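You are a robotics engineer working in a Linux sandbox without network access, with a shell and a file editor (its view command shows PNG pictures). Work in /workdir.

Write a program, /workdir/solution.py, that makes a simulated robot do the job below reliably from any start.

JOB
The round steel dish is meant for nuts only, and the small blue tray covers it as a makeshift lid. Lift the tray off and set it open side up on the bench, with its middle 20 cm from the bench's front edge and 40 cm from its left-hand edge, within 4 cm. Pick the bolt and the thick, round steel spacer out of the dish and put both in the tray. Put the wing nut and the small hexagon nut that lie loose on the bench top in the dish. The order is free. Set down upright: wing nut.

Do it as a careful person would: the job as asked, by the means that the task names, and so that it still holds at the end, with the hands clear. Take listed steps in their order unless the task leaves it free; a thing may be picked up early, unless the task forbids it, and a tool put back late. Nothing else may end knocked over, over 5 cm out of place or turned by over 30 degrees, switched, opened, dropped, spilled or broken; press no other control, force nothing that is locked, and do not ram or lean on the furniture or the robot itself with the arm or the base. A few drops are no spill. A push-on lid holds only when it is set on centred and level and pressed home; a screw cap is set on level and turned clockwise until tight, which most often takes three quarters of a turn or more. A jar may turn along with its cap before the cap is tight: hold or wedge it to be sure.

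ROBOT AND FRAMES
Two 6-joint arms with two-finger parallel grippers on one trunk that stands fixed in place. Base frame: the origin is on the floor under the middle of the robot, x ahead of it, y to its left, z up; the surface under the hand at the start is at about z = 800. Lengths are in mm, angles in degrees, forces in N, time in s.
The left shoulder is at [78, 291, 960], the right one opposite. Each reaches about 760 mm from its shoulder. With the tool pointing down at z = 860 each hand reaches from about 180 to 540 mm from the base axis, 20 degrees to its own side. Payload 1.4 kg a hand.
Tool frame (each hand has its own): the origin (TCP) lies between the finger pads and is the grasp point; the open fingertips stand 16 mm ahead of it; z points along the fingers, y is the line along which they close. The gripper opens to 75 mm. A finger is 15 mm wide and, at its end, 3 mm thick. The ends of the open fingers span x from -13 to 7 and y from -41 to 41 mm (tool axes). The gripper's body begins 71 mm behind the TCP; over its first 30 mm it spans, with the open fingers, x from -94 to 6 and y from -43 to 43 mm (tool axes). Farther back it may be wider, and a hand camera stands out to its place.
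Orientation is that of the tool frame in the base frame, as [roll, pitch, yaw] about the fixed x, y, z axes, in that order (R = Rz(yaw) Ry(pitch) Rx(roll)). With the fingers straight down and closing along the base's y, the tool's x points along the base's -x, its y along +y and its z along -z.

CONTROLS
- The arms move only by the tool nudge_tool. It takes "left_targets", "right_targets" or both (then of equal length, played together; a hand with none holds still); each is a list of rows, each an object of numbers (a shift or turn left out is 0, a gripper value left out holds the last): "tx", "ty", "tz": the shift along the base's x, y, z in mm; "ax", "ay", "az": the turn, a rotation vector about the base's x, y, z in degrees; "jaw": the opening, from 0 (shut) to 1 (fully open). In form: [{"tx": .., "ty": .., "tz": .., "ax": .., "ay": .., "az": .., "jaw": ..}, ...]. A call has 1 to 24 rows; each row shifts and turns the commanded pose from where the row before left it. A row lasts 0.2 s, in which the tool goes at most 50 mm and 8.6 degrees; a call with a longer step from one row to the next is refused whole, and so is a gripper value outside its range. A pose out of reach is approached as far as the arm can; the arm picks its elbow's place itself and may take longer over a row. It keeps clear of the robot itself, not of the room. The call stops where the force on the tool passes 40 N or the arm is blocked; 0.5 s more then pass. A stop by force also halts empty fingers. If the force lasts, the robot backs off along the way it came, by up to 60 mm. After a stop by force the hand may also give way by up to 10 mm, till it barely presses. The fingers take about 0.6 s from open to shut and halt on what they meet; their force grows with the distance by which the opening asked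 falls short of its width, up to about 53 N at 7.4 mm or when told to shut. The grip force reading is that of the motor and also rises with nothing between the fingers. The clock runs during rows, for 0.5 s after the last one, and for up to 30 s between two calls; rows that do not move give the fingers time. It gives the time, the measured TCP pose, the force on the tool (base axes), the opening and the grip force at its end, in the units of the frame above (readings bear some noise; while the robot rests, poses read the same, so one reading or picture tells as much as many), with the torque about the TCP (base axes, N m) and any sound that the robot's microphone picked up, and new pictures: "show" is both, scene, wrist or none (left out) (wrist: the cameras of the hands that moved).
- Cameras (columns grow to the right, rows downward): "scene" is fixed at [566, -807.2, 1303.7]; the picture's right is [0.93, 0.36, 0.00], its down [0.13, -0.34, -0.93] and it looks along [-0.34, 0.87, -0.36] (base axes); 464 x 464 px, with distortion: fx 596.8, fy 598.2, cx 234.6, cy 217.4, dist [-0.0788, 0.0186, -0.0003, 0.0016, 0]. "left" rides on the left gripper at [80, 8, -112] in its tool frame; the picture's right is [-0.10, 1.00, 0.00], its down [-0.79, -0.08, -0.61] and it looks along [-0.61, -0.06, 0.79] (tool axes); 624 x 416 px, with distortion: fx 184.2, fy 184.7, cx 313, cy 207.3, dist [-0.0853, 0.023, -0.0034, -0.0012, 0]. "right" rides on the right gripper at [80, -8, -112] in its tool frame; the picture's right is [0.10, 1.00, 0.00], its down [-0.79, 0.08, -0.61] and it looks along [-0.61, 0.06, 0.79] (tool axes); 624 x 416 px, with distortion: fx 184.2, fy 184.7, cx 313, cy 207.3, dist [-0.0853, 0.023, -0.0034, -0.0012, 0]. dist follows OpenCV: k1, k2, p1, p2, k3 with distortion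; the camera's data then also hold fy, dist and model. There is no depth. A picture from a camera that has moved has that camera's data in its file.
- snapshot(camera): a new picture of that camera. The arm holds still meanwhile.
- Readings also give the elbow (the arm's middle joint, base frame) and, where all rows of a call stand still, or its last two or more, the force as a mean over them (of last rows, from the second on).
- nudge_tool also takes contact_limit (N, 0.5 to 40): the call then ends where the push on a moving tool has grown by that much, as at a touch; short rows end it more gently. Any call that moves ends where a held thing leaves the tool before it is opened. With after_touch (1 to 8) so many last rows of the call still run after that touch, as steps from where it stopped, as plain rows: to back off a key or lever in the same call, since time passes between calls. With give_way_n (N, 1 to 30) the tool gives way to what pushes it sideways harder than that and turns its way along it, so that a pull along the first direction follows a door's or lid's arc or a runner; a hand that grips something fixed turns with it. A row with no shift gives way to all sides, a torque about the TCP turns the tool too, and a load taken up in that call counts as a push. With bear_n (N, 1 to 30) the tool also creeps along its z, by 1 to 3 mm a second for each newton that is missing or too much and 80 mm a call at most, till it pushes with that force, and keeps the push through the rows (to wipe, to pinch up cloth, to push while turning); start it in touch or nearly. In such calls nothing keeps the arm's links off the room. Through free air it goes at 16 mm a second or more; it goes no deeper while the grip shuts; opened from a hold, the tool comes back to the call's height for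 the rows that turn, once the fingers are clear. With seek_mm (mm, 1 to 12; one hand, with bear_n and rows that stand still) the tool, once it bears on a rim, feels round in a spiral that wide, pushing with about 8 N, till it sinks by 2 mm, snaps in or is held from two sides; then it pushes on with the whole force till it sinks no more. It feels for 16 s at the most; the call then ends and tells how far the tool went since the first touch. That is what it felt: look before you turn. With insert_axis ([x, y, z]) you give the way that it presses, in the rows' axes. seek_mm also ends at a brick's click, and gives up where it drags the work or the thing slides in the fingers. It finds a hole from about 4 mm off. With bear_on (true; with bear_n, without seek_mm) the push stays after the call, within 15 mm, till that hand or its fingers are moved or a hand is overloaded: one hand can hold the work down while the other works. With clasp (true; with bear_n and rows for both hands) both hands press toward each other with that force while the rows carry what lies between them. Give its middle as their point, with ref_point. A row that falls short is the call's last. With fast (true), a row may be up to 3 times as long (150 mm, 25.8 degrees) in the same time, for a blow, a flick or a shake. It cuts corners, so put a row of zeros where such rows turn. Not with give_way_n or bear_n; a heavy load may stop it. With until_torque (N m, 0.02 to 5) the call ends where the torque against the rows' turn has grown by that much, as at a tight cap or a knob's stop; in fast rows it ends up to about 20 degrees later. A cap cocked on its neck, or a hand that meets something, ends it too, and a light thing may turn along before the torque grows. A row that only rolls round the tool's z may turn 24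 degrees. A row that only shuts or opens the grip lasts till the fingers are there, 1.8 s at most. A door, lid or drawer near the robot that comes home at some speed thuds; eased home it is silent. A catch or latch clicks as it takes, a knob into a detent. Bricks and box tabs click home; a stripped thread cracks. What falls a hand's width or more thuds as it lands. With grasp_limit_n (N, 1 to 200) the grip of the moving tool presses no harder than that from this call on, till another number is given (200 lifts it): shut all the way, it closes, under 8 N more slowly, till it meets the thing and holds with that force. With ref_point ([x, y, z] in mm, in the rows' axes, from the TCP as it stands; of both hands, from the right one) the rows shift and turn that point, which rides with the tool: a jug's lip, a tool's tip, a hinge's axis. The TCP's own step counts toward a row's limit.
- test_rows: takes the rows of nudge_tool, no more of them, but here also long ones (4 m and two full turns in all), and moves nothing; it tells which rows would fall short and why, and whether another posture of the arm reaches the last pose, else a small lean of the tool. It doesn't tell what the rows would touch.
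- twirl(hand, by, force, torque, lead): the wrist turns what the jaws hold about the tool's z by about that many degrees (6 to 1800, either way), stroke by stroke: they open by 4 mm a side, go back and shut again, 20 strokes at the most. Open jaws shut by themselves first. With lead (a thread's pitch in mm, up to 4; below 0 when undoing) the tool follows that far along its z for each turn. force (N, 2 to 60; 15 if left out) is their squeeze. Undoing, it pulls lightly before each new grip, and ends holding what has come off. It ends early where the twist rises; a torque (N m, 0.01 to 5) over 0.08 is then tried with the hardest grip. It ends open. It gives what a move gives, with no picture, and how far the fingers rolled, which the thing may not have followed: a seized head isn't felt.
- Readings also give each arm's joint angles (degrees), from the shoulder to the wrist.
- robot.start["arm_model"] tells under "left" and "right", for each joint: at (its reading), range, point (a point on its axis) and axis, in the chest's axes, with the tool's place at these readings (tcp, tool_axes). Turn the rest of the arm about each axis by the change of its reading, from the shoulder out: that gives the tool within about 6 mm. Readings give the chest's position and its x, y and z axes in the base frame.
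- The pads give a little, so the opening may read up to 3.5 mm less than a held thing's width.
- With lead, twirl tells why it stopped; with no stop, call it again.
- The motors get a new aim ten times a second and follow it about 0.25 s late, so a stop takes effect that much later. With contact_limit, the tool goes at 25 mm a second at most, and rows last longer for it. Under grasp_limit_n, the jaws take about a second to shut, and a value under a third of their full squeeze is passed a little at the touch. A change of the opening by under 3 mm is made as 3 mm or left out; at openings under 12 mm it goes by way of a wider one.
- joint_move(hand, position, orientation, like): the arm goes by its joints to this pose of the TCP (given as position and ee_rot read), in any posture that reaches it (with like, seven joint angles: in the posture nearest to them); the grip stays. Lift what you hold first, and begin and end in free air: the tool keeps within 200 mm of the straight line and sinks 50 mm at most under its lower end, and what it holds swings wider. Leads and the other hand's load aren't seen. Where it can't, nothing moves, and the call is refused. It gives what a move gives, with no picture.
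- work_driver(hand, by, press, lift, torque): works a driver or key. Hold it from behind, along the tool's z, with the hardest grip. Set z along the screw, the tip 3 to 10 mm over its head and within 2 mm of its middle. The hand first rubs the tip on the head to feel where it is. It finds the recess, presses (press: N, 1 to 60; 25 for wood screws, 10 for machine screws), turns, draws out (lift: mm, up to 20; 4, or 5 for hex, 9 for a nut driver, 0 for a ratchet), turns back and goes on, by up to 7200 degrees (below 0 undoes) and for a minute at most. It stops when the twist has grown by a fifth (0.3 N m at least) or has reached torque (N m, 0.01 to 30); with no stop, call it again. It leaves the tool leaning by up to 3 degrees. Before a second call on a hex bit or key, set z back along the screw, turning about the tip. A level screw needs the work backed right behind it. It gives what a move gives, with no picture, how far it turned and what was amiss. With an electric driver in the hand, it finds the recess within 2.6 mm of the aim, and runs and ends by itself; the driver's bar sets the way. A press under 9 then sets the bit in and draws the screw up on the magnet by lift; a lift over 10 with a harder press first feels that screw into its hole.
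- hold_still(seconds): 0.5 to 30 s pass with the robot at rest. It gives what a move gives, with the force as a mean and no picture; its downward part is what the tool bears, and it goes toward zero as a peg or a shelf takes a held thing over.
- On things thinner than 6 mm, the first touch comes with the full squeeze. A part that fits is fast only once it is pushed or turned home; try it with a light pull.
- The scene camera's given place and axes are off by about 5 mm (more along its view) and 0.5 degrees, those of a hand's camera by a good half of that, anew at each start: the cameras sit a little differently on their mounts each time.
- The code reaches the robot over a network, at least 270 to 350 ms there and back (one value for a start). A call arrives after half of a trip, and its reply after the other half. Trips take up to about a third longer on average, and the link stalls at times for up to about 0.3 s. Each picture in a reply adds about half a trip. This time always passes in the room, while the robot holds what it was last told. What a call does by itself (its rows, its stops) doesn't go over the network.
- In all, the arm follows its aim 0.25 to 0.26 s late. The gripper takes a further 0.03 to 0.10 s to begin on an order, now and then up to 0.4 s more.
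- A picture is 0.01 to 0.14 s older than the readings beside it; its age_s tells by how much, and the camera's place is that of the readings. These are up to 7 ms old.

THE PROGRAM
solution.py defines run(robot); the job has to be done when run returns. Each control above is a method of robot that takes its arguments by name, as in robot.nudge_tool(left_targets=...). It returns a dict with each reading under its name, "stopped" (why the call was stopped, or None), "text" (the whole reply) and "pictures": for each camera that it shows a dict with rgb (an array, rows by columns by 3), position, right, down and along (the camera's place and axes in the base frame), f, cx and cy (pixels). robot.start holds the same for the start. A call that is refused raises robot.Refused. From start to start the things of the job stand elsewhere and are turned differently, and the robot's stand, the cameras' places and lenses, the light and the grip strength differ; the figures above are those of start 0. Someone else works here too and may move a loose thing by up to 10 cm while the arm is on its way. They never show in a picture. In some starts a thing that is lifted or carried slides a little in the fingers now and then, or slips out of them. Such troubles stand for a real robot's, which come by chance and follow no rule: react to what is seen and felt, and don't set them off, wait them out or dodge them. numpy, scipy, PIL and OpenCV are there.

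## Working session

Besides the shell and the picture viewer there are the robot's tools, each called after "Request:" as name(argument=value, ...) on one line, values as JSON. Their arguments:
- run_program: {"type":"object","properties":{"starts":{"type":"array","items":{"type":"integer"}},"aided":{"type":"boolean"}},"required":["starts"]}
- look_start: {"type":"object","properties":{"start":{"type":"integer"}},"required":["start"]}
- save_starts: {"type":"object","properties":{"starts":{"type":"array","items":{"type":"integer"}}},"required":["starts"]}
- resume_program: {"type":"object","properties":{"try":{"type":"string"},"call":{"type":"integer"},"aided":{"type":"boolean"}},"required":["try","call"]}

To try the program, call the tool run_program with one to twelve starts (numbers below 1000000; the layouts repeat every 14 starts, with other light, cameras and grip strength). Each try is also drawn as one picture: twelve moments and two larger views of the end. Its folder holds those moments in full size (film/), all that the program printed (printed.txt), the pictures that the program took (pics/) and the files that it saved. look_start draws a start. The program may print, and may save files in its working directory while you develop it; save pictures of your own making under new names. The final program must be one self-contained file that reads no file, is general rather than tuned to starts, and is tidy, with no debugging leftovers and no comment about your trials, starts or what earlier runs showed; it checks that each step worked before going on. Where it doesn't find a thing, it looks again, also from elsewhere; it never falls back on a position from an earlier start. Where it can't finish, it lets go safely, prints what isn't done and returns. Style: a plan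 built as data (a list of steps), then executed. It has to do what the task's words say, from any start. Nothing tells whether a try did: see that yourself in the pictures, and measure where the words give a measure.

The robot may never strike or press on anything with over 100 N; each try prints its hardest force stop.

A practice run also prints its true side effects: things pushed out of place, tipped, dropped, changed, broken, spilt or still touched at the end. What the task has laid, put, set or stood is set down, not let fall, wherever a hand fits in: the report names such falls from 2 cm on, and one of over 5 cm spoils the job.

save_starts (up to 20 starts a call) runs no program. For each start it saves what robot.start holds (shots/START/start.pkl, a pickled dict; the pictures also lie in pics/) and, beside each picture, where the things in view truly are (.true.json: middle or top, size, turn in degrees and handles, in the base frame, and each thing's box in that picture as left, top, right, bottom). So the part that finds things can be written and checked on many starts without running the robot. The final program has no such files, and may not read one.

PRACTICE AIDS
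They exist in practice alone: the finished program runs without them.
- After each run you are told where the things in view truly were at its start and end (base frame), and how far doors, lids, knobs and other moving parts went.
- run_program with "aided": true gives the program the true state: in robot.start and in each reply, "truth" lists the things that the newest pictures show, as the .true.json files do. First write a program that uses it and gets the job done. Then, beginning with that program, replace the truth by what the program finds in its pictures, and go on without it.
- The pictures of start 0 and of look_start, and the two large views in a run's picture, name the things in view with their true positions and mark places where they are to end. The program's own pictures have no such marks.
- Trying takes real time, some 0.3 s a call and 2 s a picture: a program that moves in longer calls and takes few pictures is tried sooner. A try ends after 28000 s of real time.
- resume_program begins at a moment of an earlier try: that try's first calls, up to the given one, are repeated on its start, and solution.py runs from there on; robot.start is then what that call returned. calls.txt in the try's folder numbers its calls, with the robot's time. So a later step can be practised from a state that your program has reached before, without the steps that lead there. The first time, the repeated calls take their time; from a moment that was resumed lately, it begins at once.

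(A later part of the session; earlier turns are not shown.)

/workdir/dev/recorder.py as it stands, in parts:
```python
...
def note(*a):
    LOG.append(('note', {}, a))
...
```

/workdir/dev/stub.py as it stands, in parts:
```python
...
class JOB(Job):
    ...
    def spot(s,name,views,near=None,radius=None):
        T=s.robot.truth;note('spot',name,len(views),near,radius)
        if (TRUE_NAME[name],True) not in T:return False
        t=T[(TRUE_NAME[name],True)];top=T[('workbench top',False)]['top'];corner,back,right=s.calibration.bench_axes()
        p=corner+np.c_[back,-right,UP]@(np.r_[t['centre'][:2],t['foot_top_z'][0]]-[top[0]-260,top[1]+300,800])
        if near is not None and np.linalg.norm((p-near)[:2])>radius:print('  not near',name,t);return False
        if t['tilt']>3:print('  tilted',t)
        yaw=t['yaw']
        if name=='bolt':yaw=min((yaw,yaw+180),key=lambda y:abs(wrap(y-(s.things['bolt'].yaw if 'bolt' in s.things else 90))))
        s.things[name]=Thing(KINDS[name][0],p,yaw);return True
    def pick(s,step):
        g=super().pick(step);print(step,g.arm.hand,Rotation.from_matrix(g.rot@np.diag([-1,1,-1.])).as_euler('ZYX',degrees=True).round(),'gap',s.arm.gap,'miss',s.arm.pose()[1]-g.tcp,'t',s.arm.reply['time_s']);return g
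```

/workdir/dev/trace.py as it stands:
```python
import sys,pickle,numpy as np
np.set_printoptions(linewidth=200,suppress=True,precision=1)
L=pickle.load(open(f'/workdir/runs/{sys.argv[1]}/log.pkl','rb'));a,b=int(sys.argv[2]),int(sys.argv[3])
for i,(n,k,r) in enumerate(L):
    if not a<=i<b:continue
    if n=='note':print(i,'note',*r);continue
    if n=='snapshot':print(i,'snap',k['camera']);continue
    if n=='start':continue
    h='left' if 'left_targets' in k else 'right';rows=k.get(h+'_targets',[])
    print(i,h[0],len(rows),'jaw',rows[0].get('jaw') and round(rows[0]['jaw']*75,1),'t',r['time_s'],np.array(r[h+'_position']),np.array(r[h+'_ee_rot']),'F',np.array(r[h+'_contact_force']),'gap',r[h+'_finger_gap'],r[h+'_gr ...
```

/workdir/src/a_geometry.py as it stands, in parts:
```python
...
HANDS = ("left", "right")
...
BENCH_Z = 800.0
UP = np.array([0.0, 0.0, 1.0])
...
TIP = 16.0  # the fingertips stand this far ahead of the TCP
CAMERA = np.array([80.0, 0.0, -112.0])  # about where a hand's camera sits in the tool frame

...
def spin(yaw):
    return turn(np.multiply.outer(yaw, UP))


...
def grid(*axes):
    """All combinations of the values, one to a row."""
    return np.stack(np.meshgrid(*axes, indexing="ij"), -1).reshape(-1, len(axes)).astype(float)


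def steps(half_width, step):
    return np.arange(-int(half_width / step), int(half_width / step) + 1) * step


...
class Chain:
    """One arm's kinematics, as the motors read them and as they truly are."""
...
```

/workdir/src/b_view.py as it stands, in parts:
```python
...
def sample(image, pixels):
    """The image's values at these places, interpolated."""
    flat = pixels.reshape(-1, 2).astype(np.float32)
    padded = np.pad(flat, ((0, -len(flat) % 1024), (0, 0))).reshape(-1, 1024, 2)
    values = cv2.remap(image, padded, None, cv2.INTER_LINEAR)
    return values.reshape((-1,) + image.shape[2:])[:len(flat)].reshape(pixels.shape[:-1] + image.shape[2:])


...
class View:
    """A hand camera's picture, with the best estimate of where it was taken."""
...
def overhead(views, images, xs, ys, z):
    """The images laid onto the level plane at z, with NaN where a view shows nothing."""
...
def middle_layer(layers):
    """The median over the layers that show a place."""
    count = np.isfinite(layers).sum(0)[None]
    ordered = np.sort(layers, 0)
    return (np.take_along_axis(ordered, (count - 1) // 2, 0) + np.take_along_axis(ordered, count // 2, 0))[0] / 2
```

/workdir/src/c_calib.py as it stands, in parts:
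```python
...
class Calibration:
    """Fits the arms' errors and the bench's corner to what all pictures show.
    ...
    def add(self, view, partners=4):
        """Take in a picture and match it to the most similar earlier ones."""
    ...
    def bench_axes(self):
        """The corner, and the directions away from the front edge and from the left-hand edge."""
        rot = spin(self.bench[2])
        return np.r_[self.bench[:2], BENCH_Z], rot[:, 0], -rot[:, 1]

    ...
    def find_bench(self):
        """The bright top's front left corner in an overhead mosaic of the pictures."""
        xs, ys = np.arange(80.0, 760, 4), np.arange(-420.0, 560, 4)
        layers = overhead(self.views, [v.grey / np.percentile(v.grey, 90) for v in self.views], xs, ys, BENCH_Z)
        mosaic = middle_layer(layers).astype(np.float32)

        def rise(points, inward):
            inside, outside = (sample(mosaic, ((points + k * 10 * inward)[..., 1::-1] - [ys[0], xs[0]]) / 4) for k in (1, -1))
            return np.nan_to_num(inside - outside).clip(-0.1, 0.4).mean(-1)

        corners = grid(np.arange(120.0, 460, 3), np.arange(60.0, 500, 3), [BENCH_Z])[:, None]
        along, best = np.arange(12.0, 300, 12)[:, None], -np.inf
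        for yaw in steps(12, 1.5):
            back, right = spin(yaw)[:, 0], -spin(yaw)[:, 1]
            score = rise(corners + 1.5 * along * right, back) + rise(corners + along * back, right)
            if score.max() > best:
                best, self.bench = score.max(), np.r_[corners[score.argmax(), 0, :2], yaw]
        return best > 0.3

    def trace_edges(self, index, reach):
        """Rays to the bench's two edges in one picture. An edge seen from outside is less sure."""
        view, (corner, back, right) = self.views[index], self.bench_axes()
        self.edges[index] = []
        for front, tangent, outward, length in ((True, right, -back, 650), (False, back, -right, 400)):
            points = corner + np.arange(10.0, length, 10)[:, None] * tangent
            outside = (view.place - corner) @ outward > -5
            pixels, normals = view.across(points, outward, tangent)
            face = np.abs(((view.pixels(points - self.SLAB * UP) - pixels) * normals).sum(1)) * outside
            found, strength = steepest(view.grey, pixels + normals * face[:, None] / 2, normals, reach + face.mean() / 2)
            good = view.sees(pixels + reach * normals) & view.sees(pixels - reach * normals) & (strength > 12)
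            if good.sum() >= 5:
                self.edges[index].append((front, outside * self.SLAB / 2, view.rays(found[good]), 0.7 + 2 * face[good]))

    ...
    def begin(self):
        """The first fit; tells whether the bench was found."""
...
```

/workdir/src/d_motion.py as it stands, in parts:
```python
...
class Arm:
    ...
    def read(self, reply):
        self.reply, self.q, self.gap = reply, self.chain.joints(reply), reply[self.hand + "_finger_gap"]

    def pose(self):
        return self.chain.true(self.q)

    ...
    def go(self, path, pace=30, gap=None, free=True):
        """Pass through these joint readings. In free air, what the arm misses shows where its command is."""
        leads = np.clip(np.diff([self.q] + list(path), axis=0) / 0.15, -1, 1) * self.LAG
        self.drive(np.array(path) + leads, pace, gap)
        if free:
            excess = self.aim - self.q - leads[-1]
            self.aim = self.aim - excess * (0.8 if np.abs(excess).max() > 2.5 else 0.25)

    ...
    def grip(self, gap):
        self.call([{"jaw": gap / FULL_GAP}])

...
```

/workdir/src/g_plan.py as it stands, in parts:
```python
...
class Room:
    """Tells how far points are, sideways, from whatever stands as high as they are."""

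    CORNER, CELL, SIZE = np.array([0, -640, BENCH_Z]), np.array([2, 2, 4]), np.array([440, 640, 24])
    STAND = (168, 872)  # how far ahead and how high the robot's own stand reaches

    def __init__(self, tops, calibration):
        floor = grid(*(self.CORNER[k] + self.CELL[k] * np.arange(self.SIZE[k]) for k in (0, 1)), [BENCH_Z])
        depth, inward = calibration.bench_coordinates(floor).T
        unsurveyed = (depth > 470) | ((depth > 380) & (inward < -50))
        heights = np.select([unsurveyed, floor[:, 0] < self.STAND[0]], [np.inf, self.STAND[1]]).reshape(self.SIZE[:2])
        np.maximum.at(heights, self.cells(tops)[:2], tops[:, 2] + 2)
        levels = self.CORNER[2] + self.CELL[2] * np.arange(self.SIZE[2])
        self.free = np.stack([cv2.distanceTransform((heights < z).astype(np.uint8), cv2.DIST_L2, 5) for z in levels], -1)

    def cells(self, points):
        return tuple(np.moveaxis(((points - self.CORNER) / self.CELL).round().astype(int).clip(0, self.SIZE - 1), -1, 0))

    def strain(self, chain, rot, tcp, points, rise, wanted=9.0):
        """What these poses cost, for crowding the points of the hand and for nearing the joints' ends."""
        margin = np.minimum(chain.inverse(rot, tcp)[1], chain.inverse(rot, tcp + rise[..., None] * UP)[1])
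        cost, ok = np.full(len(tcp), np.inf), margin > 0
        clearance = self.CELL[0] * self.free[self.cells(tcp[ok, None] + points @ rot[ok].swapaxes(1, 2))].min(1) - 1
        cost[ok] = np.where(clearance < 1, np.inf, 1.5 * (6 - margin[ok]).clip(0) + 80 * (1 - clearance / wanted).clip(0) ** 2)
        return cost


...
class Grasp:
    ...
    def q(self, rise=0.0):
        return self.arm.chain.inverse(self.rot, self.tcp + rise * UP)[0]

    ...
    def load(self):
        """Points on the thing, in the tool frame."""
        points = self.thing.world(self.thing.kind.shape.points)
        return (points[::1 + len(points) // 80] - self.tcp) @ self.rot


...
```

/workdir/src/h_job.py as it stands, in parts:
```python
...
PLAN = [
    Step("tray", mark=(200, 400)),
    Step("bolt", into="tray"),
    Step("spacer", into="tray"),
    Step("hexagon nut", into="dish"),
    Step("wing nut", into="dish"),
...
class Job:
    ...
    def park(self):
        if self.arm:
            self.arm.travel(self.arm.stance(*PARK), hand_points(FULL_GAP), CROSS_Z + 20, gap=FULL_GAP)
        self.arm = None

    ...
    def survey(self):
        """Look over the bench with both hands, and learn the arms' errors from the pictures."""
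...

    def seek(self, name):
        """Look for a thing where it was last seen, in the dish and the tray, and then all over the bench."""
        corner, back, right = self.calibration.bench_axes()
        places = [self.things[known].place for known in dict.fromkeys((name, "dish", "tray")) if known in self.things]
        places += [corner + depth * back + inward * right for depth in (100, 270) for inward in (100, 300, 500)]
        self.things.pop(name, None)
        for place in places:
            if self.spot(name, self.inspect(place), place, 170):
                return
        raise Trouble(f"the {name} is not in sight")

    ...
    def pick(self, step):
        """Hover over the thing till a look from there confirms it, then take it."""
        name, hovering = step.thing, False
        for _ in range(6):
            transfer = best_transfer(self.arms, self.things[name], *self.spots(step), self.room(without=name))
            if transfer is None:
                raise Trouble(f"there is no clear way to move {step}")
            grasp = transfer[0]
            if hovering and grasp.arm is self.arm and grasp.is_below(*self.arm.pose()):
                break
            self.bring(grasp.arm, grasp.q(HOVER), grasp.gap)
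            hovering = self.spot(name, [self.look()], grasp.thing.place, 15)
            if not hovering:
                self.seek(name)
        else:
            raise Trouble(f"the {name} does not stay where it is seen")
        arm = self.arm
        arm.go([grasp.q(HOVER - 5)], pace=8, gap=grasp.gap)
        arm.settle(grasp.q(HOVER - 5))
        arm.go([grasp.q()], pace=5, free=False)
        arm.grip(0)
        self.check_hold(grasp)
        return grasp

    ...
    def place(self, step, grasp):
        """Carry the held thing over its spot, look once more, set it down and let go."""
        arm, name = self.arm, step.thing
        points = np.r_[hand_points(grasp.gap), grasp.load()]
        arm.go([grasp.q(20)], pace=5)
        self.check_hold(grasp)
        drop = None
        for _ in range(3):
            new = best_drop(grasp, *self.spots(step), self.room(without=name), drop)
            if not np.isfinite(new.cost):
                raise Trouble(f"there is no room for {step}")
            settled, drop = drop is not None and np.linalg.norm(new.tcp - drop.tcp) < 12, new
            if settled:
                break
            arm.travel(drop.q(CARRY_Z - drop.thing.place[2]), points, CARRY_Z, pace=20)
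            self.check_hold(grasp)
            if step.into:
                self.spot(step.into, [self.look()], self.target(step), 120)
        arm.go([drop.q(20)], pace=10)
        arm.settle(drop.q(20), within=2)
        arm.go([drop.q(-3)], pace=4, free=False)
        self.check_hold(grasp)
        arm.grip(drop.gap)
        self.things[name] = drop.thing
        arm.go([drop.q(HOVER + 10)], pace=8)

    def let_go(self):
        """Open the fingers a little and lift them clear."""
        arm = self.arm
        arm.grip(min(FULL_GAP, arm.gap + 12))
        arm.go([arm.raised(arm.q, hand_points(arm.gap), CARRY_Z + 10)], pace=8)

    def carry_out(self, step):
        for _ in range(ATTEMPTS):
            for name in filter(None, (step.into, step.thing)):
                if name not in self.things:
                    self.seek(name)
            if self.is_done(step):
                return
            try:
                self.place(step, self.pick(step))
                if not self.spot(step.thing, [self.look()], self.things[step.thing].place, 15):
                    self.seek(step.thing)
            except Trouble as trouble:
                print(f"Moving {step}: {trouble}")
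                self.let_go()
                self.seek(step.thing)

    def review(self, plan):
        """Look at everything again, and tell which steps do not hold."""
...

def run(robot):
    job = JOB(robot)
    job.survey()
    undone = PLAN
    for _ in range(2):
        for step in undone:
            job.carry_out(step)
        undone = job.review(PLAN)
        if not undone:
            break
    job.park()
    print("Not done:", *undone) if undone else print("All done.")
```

```bash
cd /workdir && python3 - <<'EOF'
import re
p='src/c_calib.py';s=open(p).read()
old=s[s.index('        xs, ys = np.arange(80.0, 760, 4)'):s.index('    def trace_edges')]
new='''        xs, ys = np.arange(STAND[0], 760, 3), np.arange(-420.0, 560, 3)
        layers = overhead(self.views, [v.grey / np.percentile(v.grey, 90) for v in self.views], xs, ys, BENCH_Z)
        mosaic = middle_layer(layers).astype(np.float32).clip(0, 1) ** 2

        def rise(points, inward):
            inside, outside = (sample(mosaic, ((points + k * inward)[..., 1::-1] - [ys[0], xs[0]]) / 3) for k in (8, -8))
            return np.nan_to_num(inside - outside).clip(-0.1, 0.5).mean(-1)

        corners = grid(np.arange(STAND[0] + 9, 460, 3), np.arange(60.0, 500, 3), [BENCH_Z])[:, None]
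        along, best = np.arange(12.0, 300, 12)[:, None], -np.inf
        for yaw in steps(6, 1.5):
            back, right = spin(yaw)[:, 0], -spin(yaw)[:, 1]
            score = rise(corners + 1.5 * along * right, back) + rise(corners + along * back, right)
            if score.max() > best:
                best, self.bench = score.max(), np.r_[corners[score.argmax(), 0, :2], yaw]
        return best > 0.3

'''
s=s.replace(old,new);open(p,'w').write(s)
p='src/a_geometry.py';s=open(p).read()
s=s.replace('''CAMERA = np.array''','''STAND = (168.0, 872.0)  # how far ahead and how high the robot's own stand reaches
CAMERA = np.array''');open(p,'w').write(s)
p='src/g_plan.py';s=open(p).read()
s=s.replace("    STAND = (168, 872)  # how far ahead and how high the robot's own stand reaches\n","").replace('self.STAND','STAND');open(p,'w').write(s)
EOF
sed -n 1,25p src/b_view.py | grep -n remap; cd dev; cat > t_bench.py <<'EOF'
from replay import *
import replay
for run in sys.argv[1:]:
    L=pickle.load(open(f'/workdir/runs/{run}/log.pkl','rb'));st=L[0][2]
    ch={h:Chain(st,h) for h in HANDS};cal=Calibration(list(ch.values()));last=st;T={}
    for n,k,r in L:
        if n=='note':continue
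        for t in r.get('truth',[]):T[(t['name'],'centre' in t)]=t
        if 'left_position' in r:last=r
        if n=='snapshot' and k['camera']!='scene':
            cal.add(View({**last,'pictures':r['pictures']},ch[k['camera']]),12)
            if len(cal.views)==12:break
    f=cal.find_bench
    def g():
        ok=f();print(run,'found',ok,cal.bench,end=' ');return ok
    cal.find_bench=g;cal.begin();top=T[('workbench top',False)]['top']
    print('->',cal.bench,'true',top[0]-260,top[1]+300)
EOF
python3 t_bench.py 009_start0 009_start13 005_start2
```

```text
19:    values = cv2.remap(image, padded, None, cv2.INTER_LINEAR)
009_start0 found True [195.  327.   -1.5] -> [195.32 314.01  -1.07] true 190.0 310.0
009_start13 found True [288. 306.   0.] -> [292.01 308.91  -0.22] true 290.0 310.0
005_start2 found True [249.  246.   -1.5] -> [243.78 255.37  -0.2 ] true 240.0 260.0
```

```bash
cd /workdir && python3 - <<'EOF'
p='src/c_calib.py';s=open(p).read()
s=s.replace("np.arange(STAND[0], 760, 3), np.arange(-420.0, 560, 3)","np.arange(100.0, 760, 3), np.arange(-420.0, 560, 3)")
s=s.replace(".clip(0, 1) ** 2\n",".clip(0, 1) ** 2\n        mosaic[xs < STAND[0]] = np.nan\n")
open(p,'w').write(s)
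EOF
cd dev; python3 t_bench.py 009_start0; cd ..; python3 dev/trace.py 009_start13 112 190 | cut -c1-170; python3 - <<'EOF'
import pickle
L=pickle.load(open('/workdir/runs/009_start13/log.pkl','rb'));last=None
for i,(n,k,r) in enumerate(L):
    if n=='note':continue
    for t in r.get('truth',[]):
        if t['name']=='wing nut' and 'centre' in t:
            x=(t['centre'],t['yaw'],t['tilt'])
            if x!=last:print(i,x)
            last=x
EOF
```

```text
009_start0 found True [195.  327.   -1.5] -> [195.32 314.01  -1.07] true 190.0 310.0
112 l 17 jaw 36.0 t 187.1 [515.4 207.8 856. ] [-179.8   18.7 -176.8] F [ 2.9 -1.   2.2] gap 35.6 0.0 
113 snap left
114 note spot hexagon nut 1 [516.3 216.6 800. ] 15
115 l 1 jaw 36.0 t 189.5 [515.2 206.2 848.9] [-179.4   18.1 -176.1] F [-8.6  2.1 -1.1] gap 35.6 0.1 
116 l 2 jaw None t 190.9 [516.8 205.4 845.6] [-179.6   17.6 -176.3] F [-3.1  1.1 -0.9] gap 35.6 0.0 
117 l 5 jaw None t 192.7 [517.  204.9 824.3] [-179.4   18.1 -176.3] F [-3.6  1.4  1.3] gap 35.6 0.1 
118 l 1 jaw 0.0 t 194.0 [517.3 205.6 824.2] [-179.5   18.1 -176.2] F [-0.7  0.7  2.5] gap 15.1 58.0 
119 l 7 jaw None t 196.3 [516.4 205.4 841.7] [-179.7   17.4 -176.3] F [ 2.1 -0.1 -2.2] gap 15.1 57.9 
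120 l 11 jaw None t 199.5 [528.4  80.9 883. ] [178.9  18.4 143.5] F [ 3.3 -1.4  0.4] gap 15.1 57.8 
121 snap left
122 note spot dish 1 [554.6  75.3 800. ] 120
123 l 3 jaw None t 202.0 [527.1  78.2 859.4] [179.2  17.6 143.5] F [-1.2  0.4  1.1] gap 15.1 58.1 
124 l 3 jaw None t 203.4 [524.7  80.9 852. ] [179.3  17.1 143.4] F [-6.2  2.7 -2. ] gap 15.1 58.3 
125 l 2 jaw None t 204.7 [525.1  79.7 855.6] [179.3  17.2 143.4] F [ 0.4  0.4 -2.2] gap 15.1 58.0 
126 l 1 jaw None t 205.7 [526.8  79.7 858.1] [179.2  17.6 143.4] F [-3.3  0.7 -1.9] gap 15.1 58.2 
127 l 9 jaw None t 208.4 [528.7  78.2 839.7] [179.1  18.  143.4] F [ 4.7 -1.3  4.1] gap 15.1 57.8 
128 l 1 jaw 27.0 t 210.1 [528.6  78.9 840.4] [179.1  18.1 143.4] F [ 0.9 -1.1  0.1] gap 27.0 0.2 
129 l 7 jaw None t 212.4 [524.9  80.3 870.8] [179.3  17.  143.4] F [-3.5  1.7 -2.6] gap 27.0 0.1 
130 snap left
131 note spot hexagon nut 1 [530.3  88.4 814. ] 15
132 l 12 jaw 32.0 t 216.9 [535.4 166.3 854.4] [-165.4    7.4 -162.7] F [ 7.9 -1.5  2.1] gap 32.0 0.0 
133 snap left
134 note spot wing nut 1 [536. 175. 800.] 15
135 l 1 jaw 32.0 t 219.2 [533.7 166.6 847.1] [-165.4    7.1 -162.4] F [-6.4  0.5 -0.2] gap 32.0 0.1 
136 l 1 jaw None t 220.3 [533.9 166.8 847.4] [-165.4    7.2 -162.5] F [-5.5  0.9 -1.1] gap 32.0 0.0 
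137 l 1 jaw None t 221.3 [535.4 166.7 848.5] [-165.3    7.4 -162.5] F [-6.4  0.9 -0.8] gap 32.0 0.1 
138 l 6 jaw None t 223.4 [537.5 166.1 829.7] [-165.2    7.5 -162.3] F [ 0.1 -0.1  1.8] gap 32.0 0.0 
139 l 1 jaw 0.0 t 224.7 [537.5 166.  829.7] [-165.2    7.5 -162.4] F [-0.1  0.   1.7] gap 0.0 43.5 
140 l 1 jaw 12.0 t 226.0 [537.6 165.8 829. ] [-165.1    7.6 -162.2] F [ 0.6 -0.2  1.7] gap 12.0 0.1 
141 l 10 jaw None t 228.9 [538.7 166.4 886. ] [-165.1    7.6 -162.2] F [ 8.7 -1.3  0.1] gap 12.0 0.2 
142 l 11 jaw 75.0 t 232.2 [558.9 140.4 900.9] [178.7  22.1 135.6] F [-3.5  1.9 -1.6] gap 74.9 0.2 
143 snap left
144 l 10 jaw 75.0 t 236.4 [570.7 168.  902.1] [-178.3   23.  -164.3] F [-7.9  2.8 -2.5] gap 74.9 0.1 
145 snap left
146 note spot wing nut 2 [536.1 173.1 800. ] 170
147 l 8 jaw 25.0 t 239.9 [533.1 161.3 856.7] [-172.1   22.9 -174.1] F [-8.4  2.  -0.4] gap 25.2 0.0 
148 snap left
149 note spot wing nut 1 [536.4 170.1 800. ] 15
150 l 1 jaw 25.0 t 242.1 [533.5 162.2 852. ] [-172.1   22.7 -174. ] F [-0.8  0.   1.7] gap 25.2 0.0 
151 l 2 jaw None t 243.4 [533.3 162.1 848.7] [-172.1   22.8 -174. ] F [ 0.9 -0.5  1. ] gap 25.2 0.0 
152 l 5 jaw None t 245.2 [533.1 161.9 826.8] [-172.1   22.7 -174. ] F [ 0.6 -0.8  1.9] gap 25.2 0.1 
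153 l 1 jaw 0.0 t 246.5 [533.  161.9 826.4] [-172.1   22.7 -174. ] F [-1.7 -0.9  1.6] gap 11.2 58.0 
154 l 7 jaw None t 248.8 [531.4 162.6 841.5] [-172.3   21.9 -174.1] F [-1.3 -0.2 -2. ] gap 11.2 57.6 
155 l 9 jaw None t 251.5 [558.5  86.3 883.2] [-170.3   22.4 -153.5] F [-1.6  0.4 -0.1] gap 11.2 58.0 
156 snap left
157 note spot dish 1 [554.3  72.4 800. ] 120
158 l 3 jaw None t 253.9 [556.9  86.3 859.5] [-170.8   22.1 -153.7] F [ 0.3 -0.5  0.9] gap 11.2 58.0 
159 l 6 jaw None t 256.0 [557.8  85.4 841.9] [-170.7   22.2 -153.7] F [1.  0.3 3.2] gap 11.2 57.9 
160 l 1 jaw 23.0 t 257.1 [557.8  85.8 840.3] [-170.7   22.  -153.4] F [-0.7  1.1  2.2] gap 23.4 0.0 
161 l 7 jaw None t 259.3 [557.6  85.1 874.9] [-171.1   21.9 -153.7] F [-0.2  1.3 -1.5] gap 23.4 0.1 
162 snap left
163 note spot wing nut 1 [562.3  97.2 814. ] 15
164 l 18 jaw 75.0 t 265.1 [482.4 -82.5 908. ] [179.3  36.8 108.7] F [ 3.6 -3.3 -0.4] gap 74.9 0.0 
165 snap left
166 l 10 jaw 75.0 t 269.1 [ 469.5 -100.1  909.8] [-177.7   37.5  169.7] F [ 4.5 -4.9  1.4] gap 74.9 0.1 
167 snap left
168 note spot tray 2 [495.2 -90.  800. ] 15
169 note spot bolt 2 [485.  -70.5 804. ] 15
170 note spot spacer 2 [ 498.6 -122.   804. ] 15
171 l 10 jaw 75.0 t 273.0 [560.4  46.1 912.9] [178.3  32.7 125.3] F [-3.6  1.9 -0.7] gap 74.9 0.1 
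172 snap left
173 l 10 jaw 75.0 t 276.9 [569.9  62.3 907.2] [-177.6   32.9 -172.8] F [11.5 -5.6  3.2] gap 74.9 0.0 
174 snap left
175 note spot dish 2 [554.3  73.2 800. ] 15
176 note spot hexagon nut 2 [531.   87.8 814. ] 15
177 note spot wing nut 2 [563.   94.7 814. ] 15
178 l 10 jaw 75.0 t 280.9 [569.9  65.4 902.9] [179.1  36.6 127.8] F [ 0.4 -0.3 -1.6] gap 74.9 0.1 
179 snap left
180 l 10 jaw 75.0 t 284.9 [581.5  86.6 905.7] [-177.8   37.4 -170.6] F [-2.   1.8 -2. ] gap 74.9 0.0 
181 snap left
182 note spot wing nut 2 [563.   94.7 814. ] 170
183 l 20 jaw 75.0 t 290.6 [307.8 413.6 990.6] [ 179.9    0.6 -154.8] F [2.9 0.1 1.2] gap 74.9 0.0 
0 ([536.0, 170.0, 810.0], -163.0, 0)
139 ([537.0, 167.0, 810.0], -173.0, 0)
140 ([537.0, 169.0, 810.0], -176.0, 0)
141 ([536.0, 168.0, 810.0], -175.0, 0)
153 ([536.0, 164.0, 810.0], -178.0, 5)
154 ([534.0, 165.0, 824.0], -178.0, 5)
155 ([563.0, 93.0, 865.0], -158.0, 6)
158 ([561.0, 94.0, 841.0], -158.0, 6)
159 ([562.0, 93.0, 824.0], -158.0, 6)
160 ([562.0, 91.0, 824.0], -157.0, 0)
173 ([571.0, 52.0, 824.0], -158.0, 0)
```

```bash
cd /workdir && python3 - <<'EOF'
p='src/h_job.py';s=open(p).read()
s=s.replace('''        arm.go([grasp.q()], pace=5, free=False)
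        arm.grip(0)''','''        arm.go([grasp.q(3)], pace=5, free=False)
        note('above', arm.pose()[1] - grasp.tcp)
        if name != "tray":
            for depth in (-1, -5):
                arm.go([grasp.q(depth)], pace=3, free=False)
                note('down', depth, arm.pose()[1] - grasp.tcp)
        else:
            arm.go([grasp.q(0)], pace=3, free=False)
        arm.grip(0)''')
s=s.replace('''        arm.go([drop.q(-3)], pace=4, free=False)
''','''        arm.go([drop.q(-3)], pace=4, free=False)
        note('set', arm.pose()[1] - drop.tcp)
''')
s=s.replace('''    def seek(self, name):
        """Look for a thing where it was last seen, in the dish and the tray, and then all over the bench."""
        corner, back, right = self.calibration.bench_axes()
        places = [self''','''    def seek(self, name, *likely):
        """Look for a thing at likely places, in the dish and the tray, and then all over the bench."""
        corner, back, right = self.calibration.bench_axes()
        places = [*likely] + [self''')
s=s.replace('''                self.let_go()
                self.seek(step.thing)
''','''                below = self.arm.pose()[1] * [1, 1, 0] + BENCH_Z * UP
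                self.let_go()
                self.seek(step.thing, below)
''')
s=s[:s.index('def run(robot):')]+'''def run(robot):
    job = JOB(robot)
    undone = PLAN
    try:
        job.survey()
        for _ in range(2):
            for step in undone:
                job.carry_out(step)
            undone = job.review(PLAN)
            if not undone:
                break
    except Trouble as trouble:
        print(trouble)
    job.park()
    print("Not done:", *undone) if undone else print("All done.")


'''
open(p,'w').write(s)
EOF
sed -i "s/,'miss',s.arm.pose()\[1\]-g.tcp,'t',s.arm.reply\['time_s'\])/,'dz',(s.arm.pose()[1]-g.tcp)[2].round(1))/; s/print('  not near',name,t)/print('  not near',name,t['centre'])/; s/print('  tilted',t)/print('  tilted',name,t['centre'],t['tilt'])/" dev/stub.py
dev/build.sh src/a_geometry.py src/b_view.py src/c_calib.py src/d_motion.py src/e_things.py src/g_plan.py src/h_job.py dev/stub.py; df -h /workdir | tail -1; du -sh runs/009_start13
```

```text
/dev/vda        252G  2.4G   79G   3% /
51M	runs/009_start13
```

Request:
run_program(starts=[14,15,17,18,19,20], aided=true)

```text
start 14: the program ran to its end; ended at 275 s after 148 calls; force stops 0; side effects: none; picture: runs/010_start14/film.png
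truly, at the start (base frame, mm): fuse tray middle [353.0, 70.0, 850.0], turned -90.0 degrees; workbench top top [450.0, 10.0, 800.0], turned -90.0 degrees; fuse tray top [353.0, 70.0, 845.0], turned -90.0 degrees; wing nut middle [227.0, 158.0, 810.0], turned 104.0 degrees; nut dish top [353.0, 70.0, 814.0], turned -90.0 degrees; nut middle [403.0, 175.0, 804.0], turned 29.0 degrees; steel parts dish middle [353.0, 70.0, 821.0], turned -90.0 degrees; insulating tape middle [453.0, 240.0, 809.0], turned -90.0 degrees; flat screwdriver middle [518.0, 60.0, 815.0], turned -94.0 degrees; cross screwdriver middle [573.0, 50.0, 815.0], turned -82.0 degrees; sponge middle [500.0, -300.0, 816.0]
truly, at the end (base frame, mm): fuse tray middle [389.0, -88.0, 808.0], turned -131.0 degrees; workbench top top [450.0, 10.0, 800.0], turned -90.0 degrees; bolt middle [401.0, -72.0, 813.0], turned -110.0 degrees; fuse tray top [389.0, -88.0, 803.0], turned -131.0 degrees; steel spacer middle [364.0, -115.0, 811.0], turned -140.0 degrees; wing nut middle [355.0, 44.0, 824.0], turned 104.0 degrees; nut dish top [353.0, 70.0, 814.0], turned -90.0 degrees; nut middle [330.0, 71.0, 818.0], turned 28.0 degrees; mains lead plug middle [533.0, -400.0, 825.0], turned -90.0 degrees; sponge middle [500.0, -300.0, 816.0]; insulating tape middle [453.0, 240.0, 809.0], turned -90.0 degrees; bench socket knob middle [570.0, -475.0, 832.0], turned to 45.0 degrees (shut -45.0, open 45.0); mains lead connector middle [478.0, -706.0, 810.0], turned 0.0 degrees; steel parts dish middle [353.0, 70.0, 821.0], turned -90.0 degrees; fuse test button middle [698.0, -450.0, 876.0], slid to -0.0 (shut 0.0, open 4.0); heater dial middle [704.0, -290.0, 878.0], turned to 0.0 degrees (shut 0.0, open 270.0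)
truly, parts that move: third spare breaker switch turns from 0 (shut) to 76 (open) degrees: -0 at the start, -0 to -0 on the way, -0 at the end; second spare breaker switch turns from 0 (shut) to 76 (open) degrees: -0 at the start, -0 to -0 on the way, -0 at the end; bench socket knob turns from -45 (shut) to 45 (open) degrees: 45 at the start, 45 to 45 on the way, 45 at the end; fuse test button slides from 0 (shut) to 4 (open) mm: -0 at the start, -0 to -0 on the way, -0 at the end; heater dial turns from 0 (shut) to 270 (open) degrees: 0 at the start, 0 to 0 on the way, 0 at the end; fan start button slides from 0 (shut) to 4 (open) mm: -0 at the start, -0 to -0 on the way, -0 at the end; top middle parts cabinet drawer slides from 0 (shut) to 125 (open) mm: 0 at the start, 0 to 0 on the way, 0 at the end; bottom middle parts cabinet drawer slides from 0 (shut) to 125 (open) mm: 0 at the start, 0 to 0 on the way, 0 at the end
the tray onto the bench left [-90.   0.   0.] gap 2.1 dz 1.1
the bolt into the tray right [ 90. -10.   0.] gap 8.4 dz 0.9
the spacer into the tray right [90.  0.  0.] gap 19.8 dz -1.8
  not near hexagon nut [373.0, 229.0, 804.0]
the hexagon nut into the dish left [30.  0.  0.] gap 15.3 dz -1.3
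the wing nut into the dish left [-76.   0.   0.] gap 11.7 dz 0.1
All done.

start 15: the program ran to its end; ended at 270 s after 145 calls; force stops 0; side effects: none; picture: runs/010_start15/film.png
truly, at the start (base frame, mm): fuse tray middle [418.0, -30.0, 850.0], turned -90.0 degrees; workbench top top [550.0, -90.0, 800.0], turned -90.0 degrees; fuse tray top [418.0, -30.0, 845.0], turned -90.0 degrees; wing nut middle [408.0, 139.0, 810.0], turned -83.0 degrees; nut dish top [418.0, -30.0, 814.0], turned -90.0 degrees; nut middle [478.0, 79.0, 804.0], turned -19.0 degrees; steel parts dish middle [418.0, -30.0, 821.0], turned -90.0 degrees; insulating tape middle [518.0, 140.0, 809.0], turned -90.0 degrees; flat screwdriver middle [583.0, -40.0, 815.0], turned -94.0 degrees; cross screwdriver middle [638.0, -50.0, 815.0], turned -82.0 degrees; sponge middle [600.0, -400.0, 816.0]
truly, at the end (base frame, mm): fuse tray middle [485.0, -189.0, 808.0], turned -91.0 degrees; workbench top top [550.0, -90.0, 800.0], turned -90.0 degrees; bolt middle [485.0, -170.0, 813.0], turned -92.0 degrees; fuse tray top [485.0, -189.0, 803.0], turned -91.0 degrees; steel spacer middle [485.0, -217.0, 811.0], turned -89.0 degrees; wing nut middle [395.0, -27.0, 824.0], turned -113.0 degrees; nut dish top [418.0, -30.0, 814.0], turned -90.0 degrees; nut middle [417.0, -7.0, 818.0], turned -29.0 degrees; sponge middle [600.0, -400.0, 816.0]; mains lead plug middle [633.0, -500.0, 825.0], turned -90.0 degrees; insulating tape middle [518.0, 140.0, 809.0], turned -90.0 degrees; bench socket knob middle [670.0, -575.0, 832.0], turned to 45.0 degrees (shut -45.0, open 45.0); steel parts dish middle [418.0, -30.0, 821.0], turned -90.0 degrees
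truly, parts that move: bench socket knob turns from -45 (shut) to 45 (open) degrees: 45 at the start, 45 to 45 on the way, 45 at the end; third spare breaker switch turns from 0 (shut) to 76 (open) degrees: -0 at the start, -0 to -0 on the way, -0 at the end; fourth spare breaker switch turns from 0 (shut) to 76 (open) degrees: -0 at the start, -0 to -0 on the way, -0 at the end; fan start button slides from 0 (shut) to 4 (open) mm: -0 at the start, -0 to -0 on the way, -0 at the end; fan stop button slides from 0 (shut) to 4 (open) mm: -0 at the start, -0 to -0 on the way, -0 at the end; heater dial turns from 0 (shut) to 270 (open) degrees: 0 at the start, 0 to 0 on the way, 0 at the end
the tray onto the bench right [90.  0.  0.] gap 1.9 dz 0.9
the bolt into the tray right [90.  0.  0.] gap 8.5 dz 0.3
the spacer into the tray right [ 90. -10.   0.] gap 20.1 dz -0.7
the hexagon nut into the dish left [41.  0.  0.] gap 15.1 dz 2.7
the wing nut into the dish left [-83.   0.   0.] gap 11.4 dz 0.9
All done.

start 17: the program ran to its end; ended at 267 s after 139 calls; force stops 0; side effects: none; picture: runs/010_start17/film.png
truly, at the start (base frame, mm): fuse tray middle [434.0, 20.0, 850.0], turned -90.0 degrees; workbench top top [550.0, -40.0, 800.0], turned -90.0 degrees; fuse tray top [434.0, 20.0, 845.0], turned -90.0 degrees; wing nut middle [354.0, 183.0, 810.0], turned 170.0 degrees; nut middle [368.0, 124.0, 804.0], turned -126.0 degrees; steel parts dish middle [434.0, 20.0, 821.0], turned -90.0 degrees; insulating tape middle [534.0, 190.0, 809.0], turned -90.0 degrees; flat screwdriver middle [599.0, 10.0, 815.0], turned -94.0 degrees; sponge middle [600.0, -350.0, 816.0]; cross screwdriver middle [654.0, 0.0, 815.0], turned -82.0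 degrees
truly, at the end (base frame, mm): fuse tray middle [487.0, -137.0, 808.0], turned -90.0 degrees; workbench top top [550.0, -40.0, 800.0], turned -90.0 degrees; bolt middle [487.0, -116.0, 813.0], turned -91.0 degrees; fuse tray top [487.0, -137.0, 803.0], turned -90.0 degrees; steel spacer middle [488.0, -166.0, 811.0], turned -90.0 degrees; wing nut middle [435.0, 46.0, 824.0], turned -170.0 degrees; nut dish top [434.0, 20.0, 814.0], turned -90.0 degrees; nut middle [412.0, 20.0, 818.0], turned -126.0 degrees; sponge middle [600.0, -350.0, 816.0]; insulating tape middle [534.0, 190.0, 809.0], turned -90.0 degrees; mains lead plug middle [633.0, -450.0, 825.0], turned -90.0 degrees; bench socket knob middle [670.0, -525.0, 832.0], turned to 45.0 degrees (shut -45.0, open 45.0)
truly, parts that move: bench socket knob turns from -45 (shut) to 45 (open) degrees: 45 at the start, 45 to 45 on the way, 45 at the end; fan start button slides from 0 (shut) to 4 (open) mm: -0 at the start, -0 to -0 on the way, -0 at the end; fan stop button slides from 0 (shut) to 4 (open) mm: -0 at the start, -0 to -0 on the way, -0 at the end; heater dial turns from 0 (shut) to 270 (open) degrees: 0 at the start, 0 to 0 on the way, 0 at the end
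the tray onto the bench right [90. -5.  0.] gap 2.2 dz -1.2
the bolt into the tray right [ 90. -20.   0.] gap 8.3 dz -0.9
the spacer into the tray right [ 90. -10.   0.] gap 19.8 dz -1.0
the hexagon nut into the dish left [-6.  0.  0.] gap 15.1 dz -0.3
the wing nut into the dish left [-10.   0.   0.] gap 11.5 dz -0.5
All done.

start 18: the program ran to its end; ended at 248 s after 135 calls; force stops 0; side effects: none; picture: runs/010_start18/film.png
truly, at the start (base frame, mm): fuse tray middle [373.0, 20.0, 850.0], turned -90.0 degrees; workbench top top [450.0, -40.0, 800.0], turned -90.0 degrees; bolt middle [373.0, 40.0, 823.0], turned -90.0 degrees; fuse tray top [373.0, 20.0, 845.0], turned -90.0 degrees; wing nut middle [227.0, 156.0, 810.0], turned -154.0 degrees; nut dish top [373.0, 20.0, 814.0], turned -90.0 degrees; nut middle [255.0, 200.0, 804.0], turned -24.0 degrees; steel parts dish middle [373.0, 20.0, 821.0], turned -90.0 degrees; insulating tape middle [473.0, 190.0, 809.0], turned -90.0 degrees; flat screwdriver middle [538.0, 10.0, 815.0], turned -94.0 degrees; sponge middle [500.0, -350.0, 816.0]; cross screwdriver middle [593.0, 0.0, 815.0], turned -82.0 degrees; fan start button middle [698.0, -205.0, 876.0], slid to -0.0 (shut 0.0, open 4.0); mains lead plug middle [533.0, -450.0, 825.0], turned -90.0 degrees; fan stop button middle [698.0, -265.0, 876.0], slid to -0.0 (shut 0.0, open 4.0)
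truly, at the end (base frame, mm): fuse tray middle [392.0, -140.0, 808.0], turned -89.0 degrees; workbench top top [450.0, -40.0, 800.0], turned -90.0 degrees; bolt middle [390.0, -155.0, 813.0], turned -91.0 degrees; fuse tray top [392.0, -140.0, 803.0], turned -89.0 degrees; steel spacer middle [390.0, -104.0, 811.0], turned -90.0 degrees; wing nut middle [396.0, 22.0, 824.0], turned -154.0 degrees; nut dish top [373.0, 20.0, 814.0], turned -90.0 degrees; nut middle [349.0, 22.0, 818.0], turned -24.0 degrees; sponge middle [500.0, -350.0, 816.0]; mains lead plug middle [533.0, -450.0, 825.0], turned -90.0 degrees; insulating tape middle [473.0, 190.0, 809.0], turned -90.0 degrees; bench socket knob middle [570.0, -525.0, 832.0], turned to 45.0 degrees (shut -45.0, open 45.0); fuse test button middle [698.0, -500.0, 876.0], slid to -0.0 (shut 0.0, open 4.0); heater dial middle [704.0, -340.0, 878.0], turned to 0.0 degrees (shut 0.0, open 270.0); mains lead connector middle [478.0, -756.0, 810.0], turned 0.0 degrees; steel parts dish middle [373.0, 20.0, 821.0], turned -90.0 degrees
truly, parts that move: fan start button slides from 0 (shut) to 4 (open) mm: -0 at the start, -0 to -0 on the way, -0 at the end; fan stop button slides from 0 (shut) to 4 (open) mm: -0 at the start, -0 to -0 on the way, -0 at the end; fourth spare breaker switch turns from 0 (shut) to 76 (open) degrees: -0 at the start, -0 to -0 on the way, -0 at the end; third spare breaker switch turns from 0 (shut) to 76 (open) degrees: -0 at the start, -0 to -0 on the way, -0 at the end; bench socket knob turns from -45 (shut) to 45 (open) degrees: 45 at the start, 45 to 45 on the way, 45 at the end; second spare breaker switch turns from 0 (shut) to 76 (open) degrees: -0 at the start, -0 to -0 on the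 way, -0 at the end; fuse test button slides from 0 (shut) to 4 (open) mm: -0 at the start, -0 to -0 on the way, -0 at the end; heater dial turns from 0 (shut) to 270 (open) degrees: 0 at the start, 0 to 0 on the way, 0 at the end
the tray onto the bench right [90.  0.  0.] gap 1.8 dz -0.1
the bolt into the tray right [90. -5.  0.] gap 8.5 dz 0.7
the spacer into the tray right [90. -5.  0.] gap 19.8 dz -0.1
the hexagon nut into the dish left [-24.   0.   0.] gap 15.4 dz -1.1
the wing nut into the dish left [26.  0.  0.] gap 11.5 dz 0.2
All done.

start 19: the program ran to its end; ended at 288 s after 147 calls; force stops 0; side effects: none; picture: runs/010_start19/film.png
truly, at the start (base frame, mm): fuse tray middle [512.0, 20.0, 850.0], turned -90.0 degrees; workbench top top [500.0, -40.0, 800.0], turned -90.0 degrees; fuse tray top [512.0, 20.0, 845.0], turned -90.0 degrees; wing nut middle [432.0, 167.0, 810.0], turned -31.0 degrees; nut dish top [512.0, 20.0, 814.0], turned -90.0 degrees; nut middle [493.0, 187.0, 804.0], turned -149.0 degrees; steel parts dish middle [512.0, 20.0, 821.0], turned -90.0 degrees; insulating tape middle [612.0, 190.0, 809.0], turned -90.0 degrees; sponge middle [550.0, -350.0, 816.0]; flat screwdriver middle [677.0, 10.0, 815.0], turned -94.0 degrees
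truly, at the end (base frame, mm): fuse tray middle [441.0, -138.0, 808.0], turned -90.0 degrees; workbench top top [500.0, -40.0, 800.0], turned -90.0 degrees; bolt middle [442.0, -119.0, 813.0], turned -72.0 degrees; fuse tray top [441.0, -138.0, 803.0], turned -90.0 degrees; steel spacer middle [440.0, -167.0, 811.0], turned -90.0 degrees; wing nut middle [521.0, 35.0, 824.0], turned -21.0 degrees; nut dish top [512.0, 20.0, 814.0], turned -90.0 degrees; nut middle [488.0, 27.0, 818.0], turned -148.0 degrees; sponge middle [550.0, -350.0, 816.0]; mains lead plug middle [583.0, -450.0, 825.0], turned -90.0 degrees; bench socket knob middle [620.0, -525.0, 832.0], turned to 45.0 degrees (shut -45.0, open 45.0); spare breaker middle [718.0, 420.0, 1065.0], turned -90.0 degrees; insulating tape middle [612.0, 190.0, 809.0], turned -90.0 degrees; mains lead connector middle [528.0, -756.0, 810.0], turned 0.0 degrees
truly, parts that move: third spare breaker switch turns from 0 (shut) to 76 (open) degrees: -0 at the start, -0 to -0 on the way, -0 at the end; second spare breaker switch turns from 0 (shut) to 76 (open) degrees: -0 at the start, -0 to -0 on the way, -0 at the end; bench socket knob turns from -45 (shut) to 45 (open) degrees: 45 at the start, 45 to 45 on the way, 45 at the end; fourth spare breaker switch turns from 0 (shut) to 76 (open) degrees: -0 at the start, -0 to -0 on the way, -0 at the end; fan start button slides from 0 (shut) to 4 (open) mm: -0 at the start, -0 to -0 on the way, -0 at the end; top left parts cabinet drawer slides from 0 (shut) to 125 (open) mm: 0 at the start, 0 to 0 on the way, 0 at the end; fan stop button slides from 0 (shut) to 4 (open) mm: -0 at the start, -0 to -0 on the way, -0 at the end; heater dial turns from 0 (shut) to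 270 (open) degrees: 0 at the start, 0 to 0 on the way, 0 at the end
the tray onto the bench right [ 90. -25.  -0.] gap 1.9 dz 0.9
the bolt into the tray left [-90. -30.   0.] gap 8.1 dz -4.7
the spacer into the tray right [ 90. -30.  -0.] gap 20.1 dz -1.1
  not near hexagon nut [505.0, 134.0, 804.0]
the hexagon nut into the dish left [-28. -15.   0.] gap 15.2 dz -3.2
the wing nut into the dish left [-31. -20.  -0.] gap 11.5 dz -2.7
All done.

start 20: the program ran to its end; ended at 281 s after 154 calls; force stops 0; side effects: none; picture: runs/010_start20/film.png
truly, at the start (base frame, mm): fuse tray middle [371.0, 70.0, 850.0], turned -90.0 degrees; workbench top top [450.0, 10.0, 800.0], turned -90.0 degrees; fuse tray top [371.0, 70.0, 845.0], turned -90.0 degrees; wing nut middle [262.0, 103.0, 810.0], turned -23.0 degrees; nut dish top [371.0, 70.0, 814.0], turned -90.0 degrees; nut middle [473.0, 125.0, 804.0], turned 106.0 degrees; steel parts dish middle [371.0, 70.0, 821.0], turned -90.0 degrees; insulating tape middle [471.0, 240.0, 809.0], turned -90.0 degrees; flat screwdriver middle [536.0, 60.0, 815.0], turned -94.0 degrees; sponge middle [500.0, -300.0, 816.0]; cross screwdriver middle [591.0, 50.0, 815.0], turned -82.0 degrees; fourth spare breaker switch middle [653.0, 470.0, 1102.0], turned to -0.0 degrees (shut 0.0, open 76.0); spare breaker middle [669.0, 470.0, 1065.0], turned -90.0 degrees
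truly, at the end (base frame, mm): fuse tray middle [389.0, -88.0, 808.0], turned -130.0 degrees; workbench top top [450.0, 10.0, 800.0], turned -90.0 degrees; bolt middle [404.0, -75.0, 813.0], turned -154.0 degrees; fuse tray top [389.0, -88.0, 803.0], turned -130.0 degrees; steel spacer middle [374.0, -108.0, 811.0], turned -80.0 degrees; wing nut middle [394.0, 69.0, 824.0], turned -23.0 degrees; nut dish top [371.0, 70.0, 814.0], turned -90.0 degrees; nut middle [345.0, 71.0, 818.0], turned 106.0 degrees; mains lead plug middle [533.0, -400.0, 825.0], turned -90.0 degrees; sponge middle [500.0, -300.0, 816.0]; insulating tape middle [471.0, 240.0, 809.0], turned -90.0 degrees; bench socket knob middle [570.0, -475.0, 832.0], turned to 45.0 degrees (shut -45.0, open 45.0); mains lead connector middle [478.0, -706.0, 810.0], turned 0.0 degrees; steel parts dish middle [371.0, 70.0, 821.0], turned -90.0 degrees; fuse test button middle [698.0, -450.0, 876.0], slid to -0.0 (shut 0.0, open 4.0); heater dial middle [704.0, -290.0, 878.0], turned to 0.0 degrees (shut 0.0, open 270.0)
truly, parts that move: fourth spare breaker switch turns from 0 (shut) to 76 (open) degrees: -0 at the start, -0 to -0 on the way, -0 at the end; third spare breaker switch turns from 0 (shut) to 76 (open) degrees: -0 at the start, -0 to -0 on the way, -0 at the end; second spare breaker switch turns from 0 (shut) to 76 (open) degrees: -0 at the start, -0 to -0 on the way, -0 at the end; bench socket knob turns from -45 (shut) to 45 (open) degrees: 45 at the start, 45 to 45 on the way, 45 at the end; fuse test button slides from 0 (shut) to 4 (open) mm: -0 at the start, -0 to -0 on the way, -0 at the end; heater dial turns from 0 (shut) to 270 (open) degrees: 0 at the start, 0 to 0 on the way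, 0 at the end; fan start button slides from 0 (shut) to 4 (open) mm: -0 at the start, -0 to -0 on the way, -0 at the end; top middle parts cabinet drawer slides from 0 (shut) to 125 (open) mm: 0 at the start, 0 to 0 on the way, 0 at the end
the tray onto the bench left [-90.   0.   0.] gap 2.0 dz -0.2
the bolt into the tray left [-90.   0.   0.] gap 8.5 dz -5.1
Moving the bolt into the tray: stopped in row 8 (left hand): the held thing left the tool; the commanded pose is now the measured one
the bolt into the tray left [-92.   0.   0.] gap 8.5 dz -3.0
the spacer into the tray left [-90. -15.   0.] gap 20.0 dz -3.0
the hexagon nut into the dish left [-14.   0.   0.] gap 15.1 dz -3.4
the wing nut into the dish left [-23.  -5.   0.] gap 11.4 dz -0.0
All done.
```

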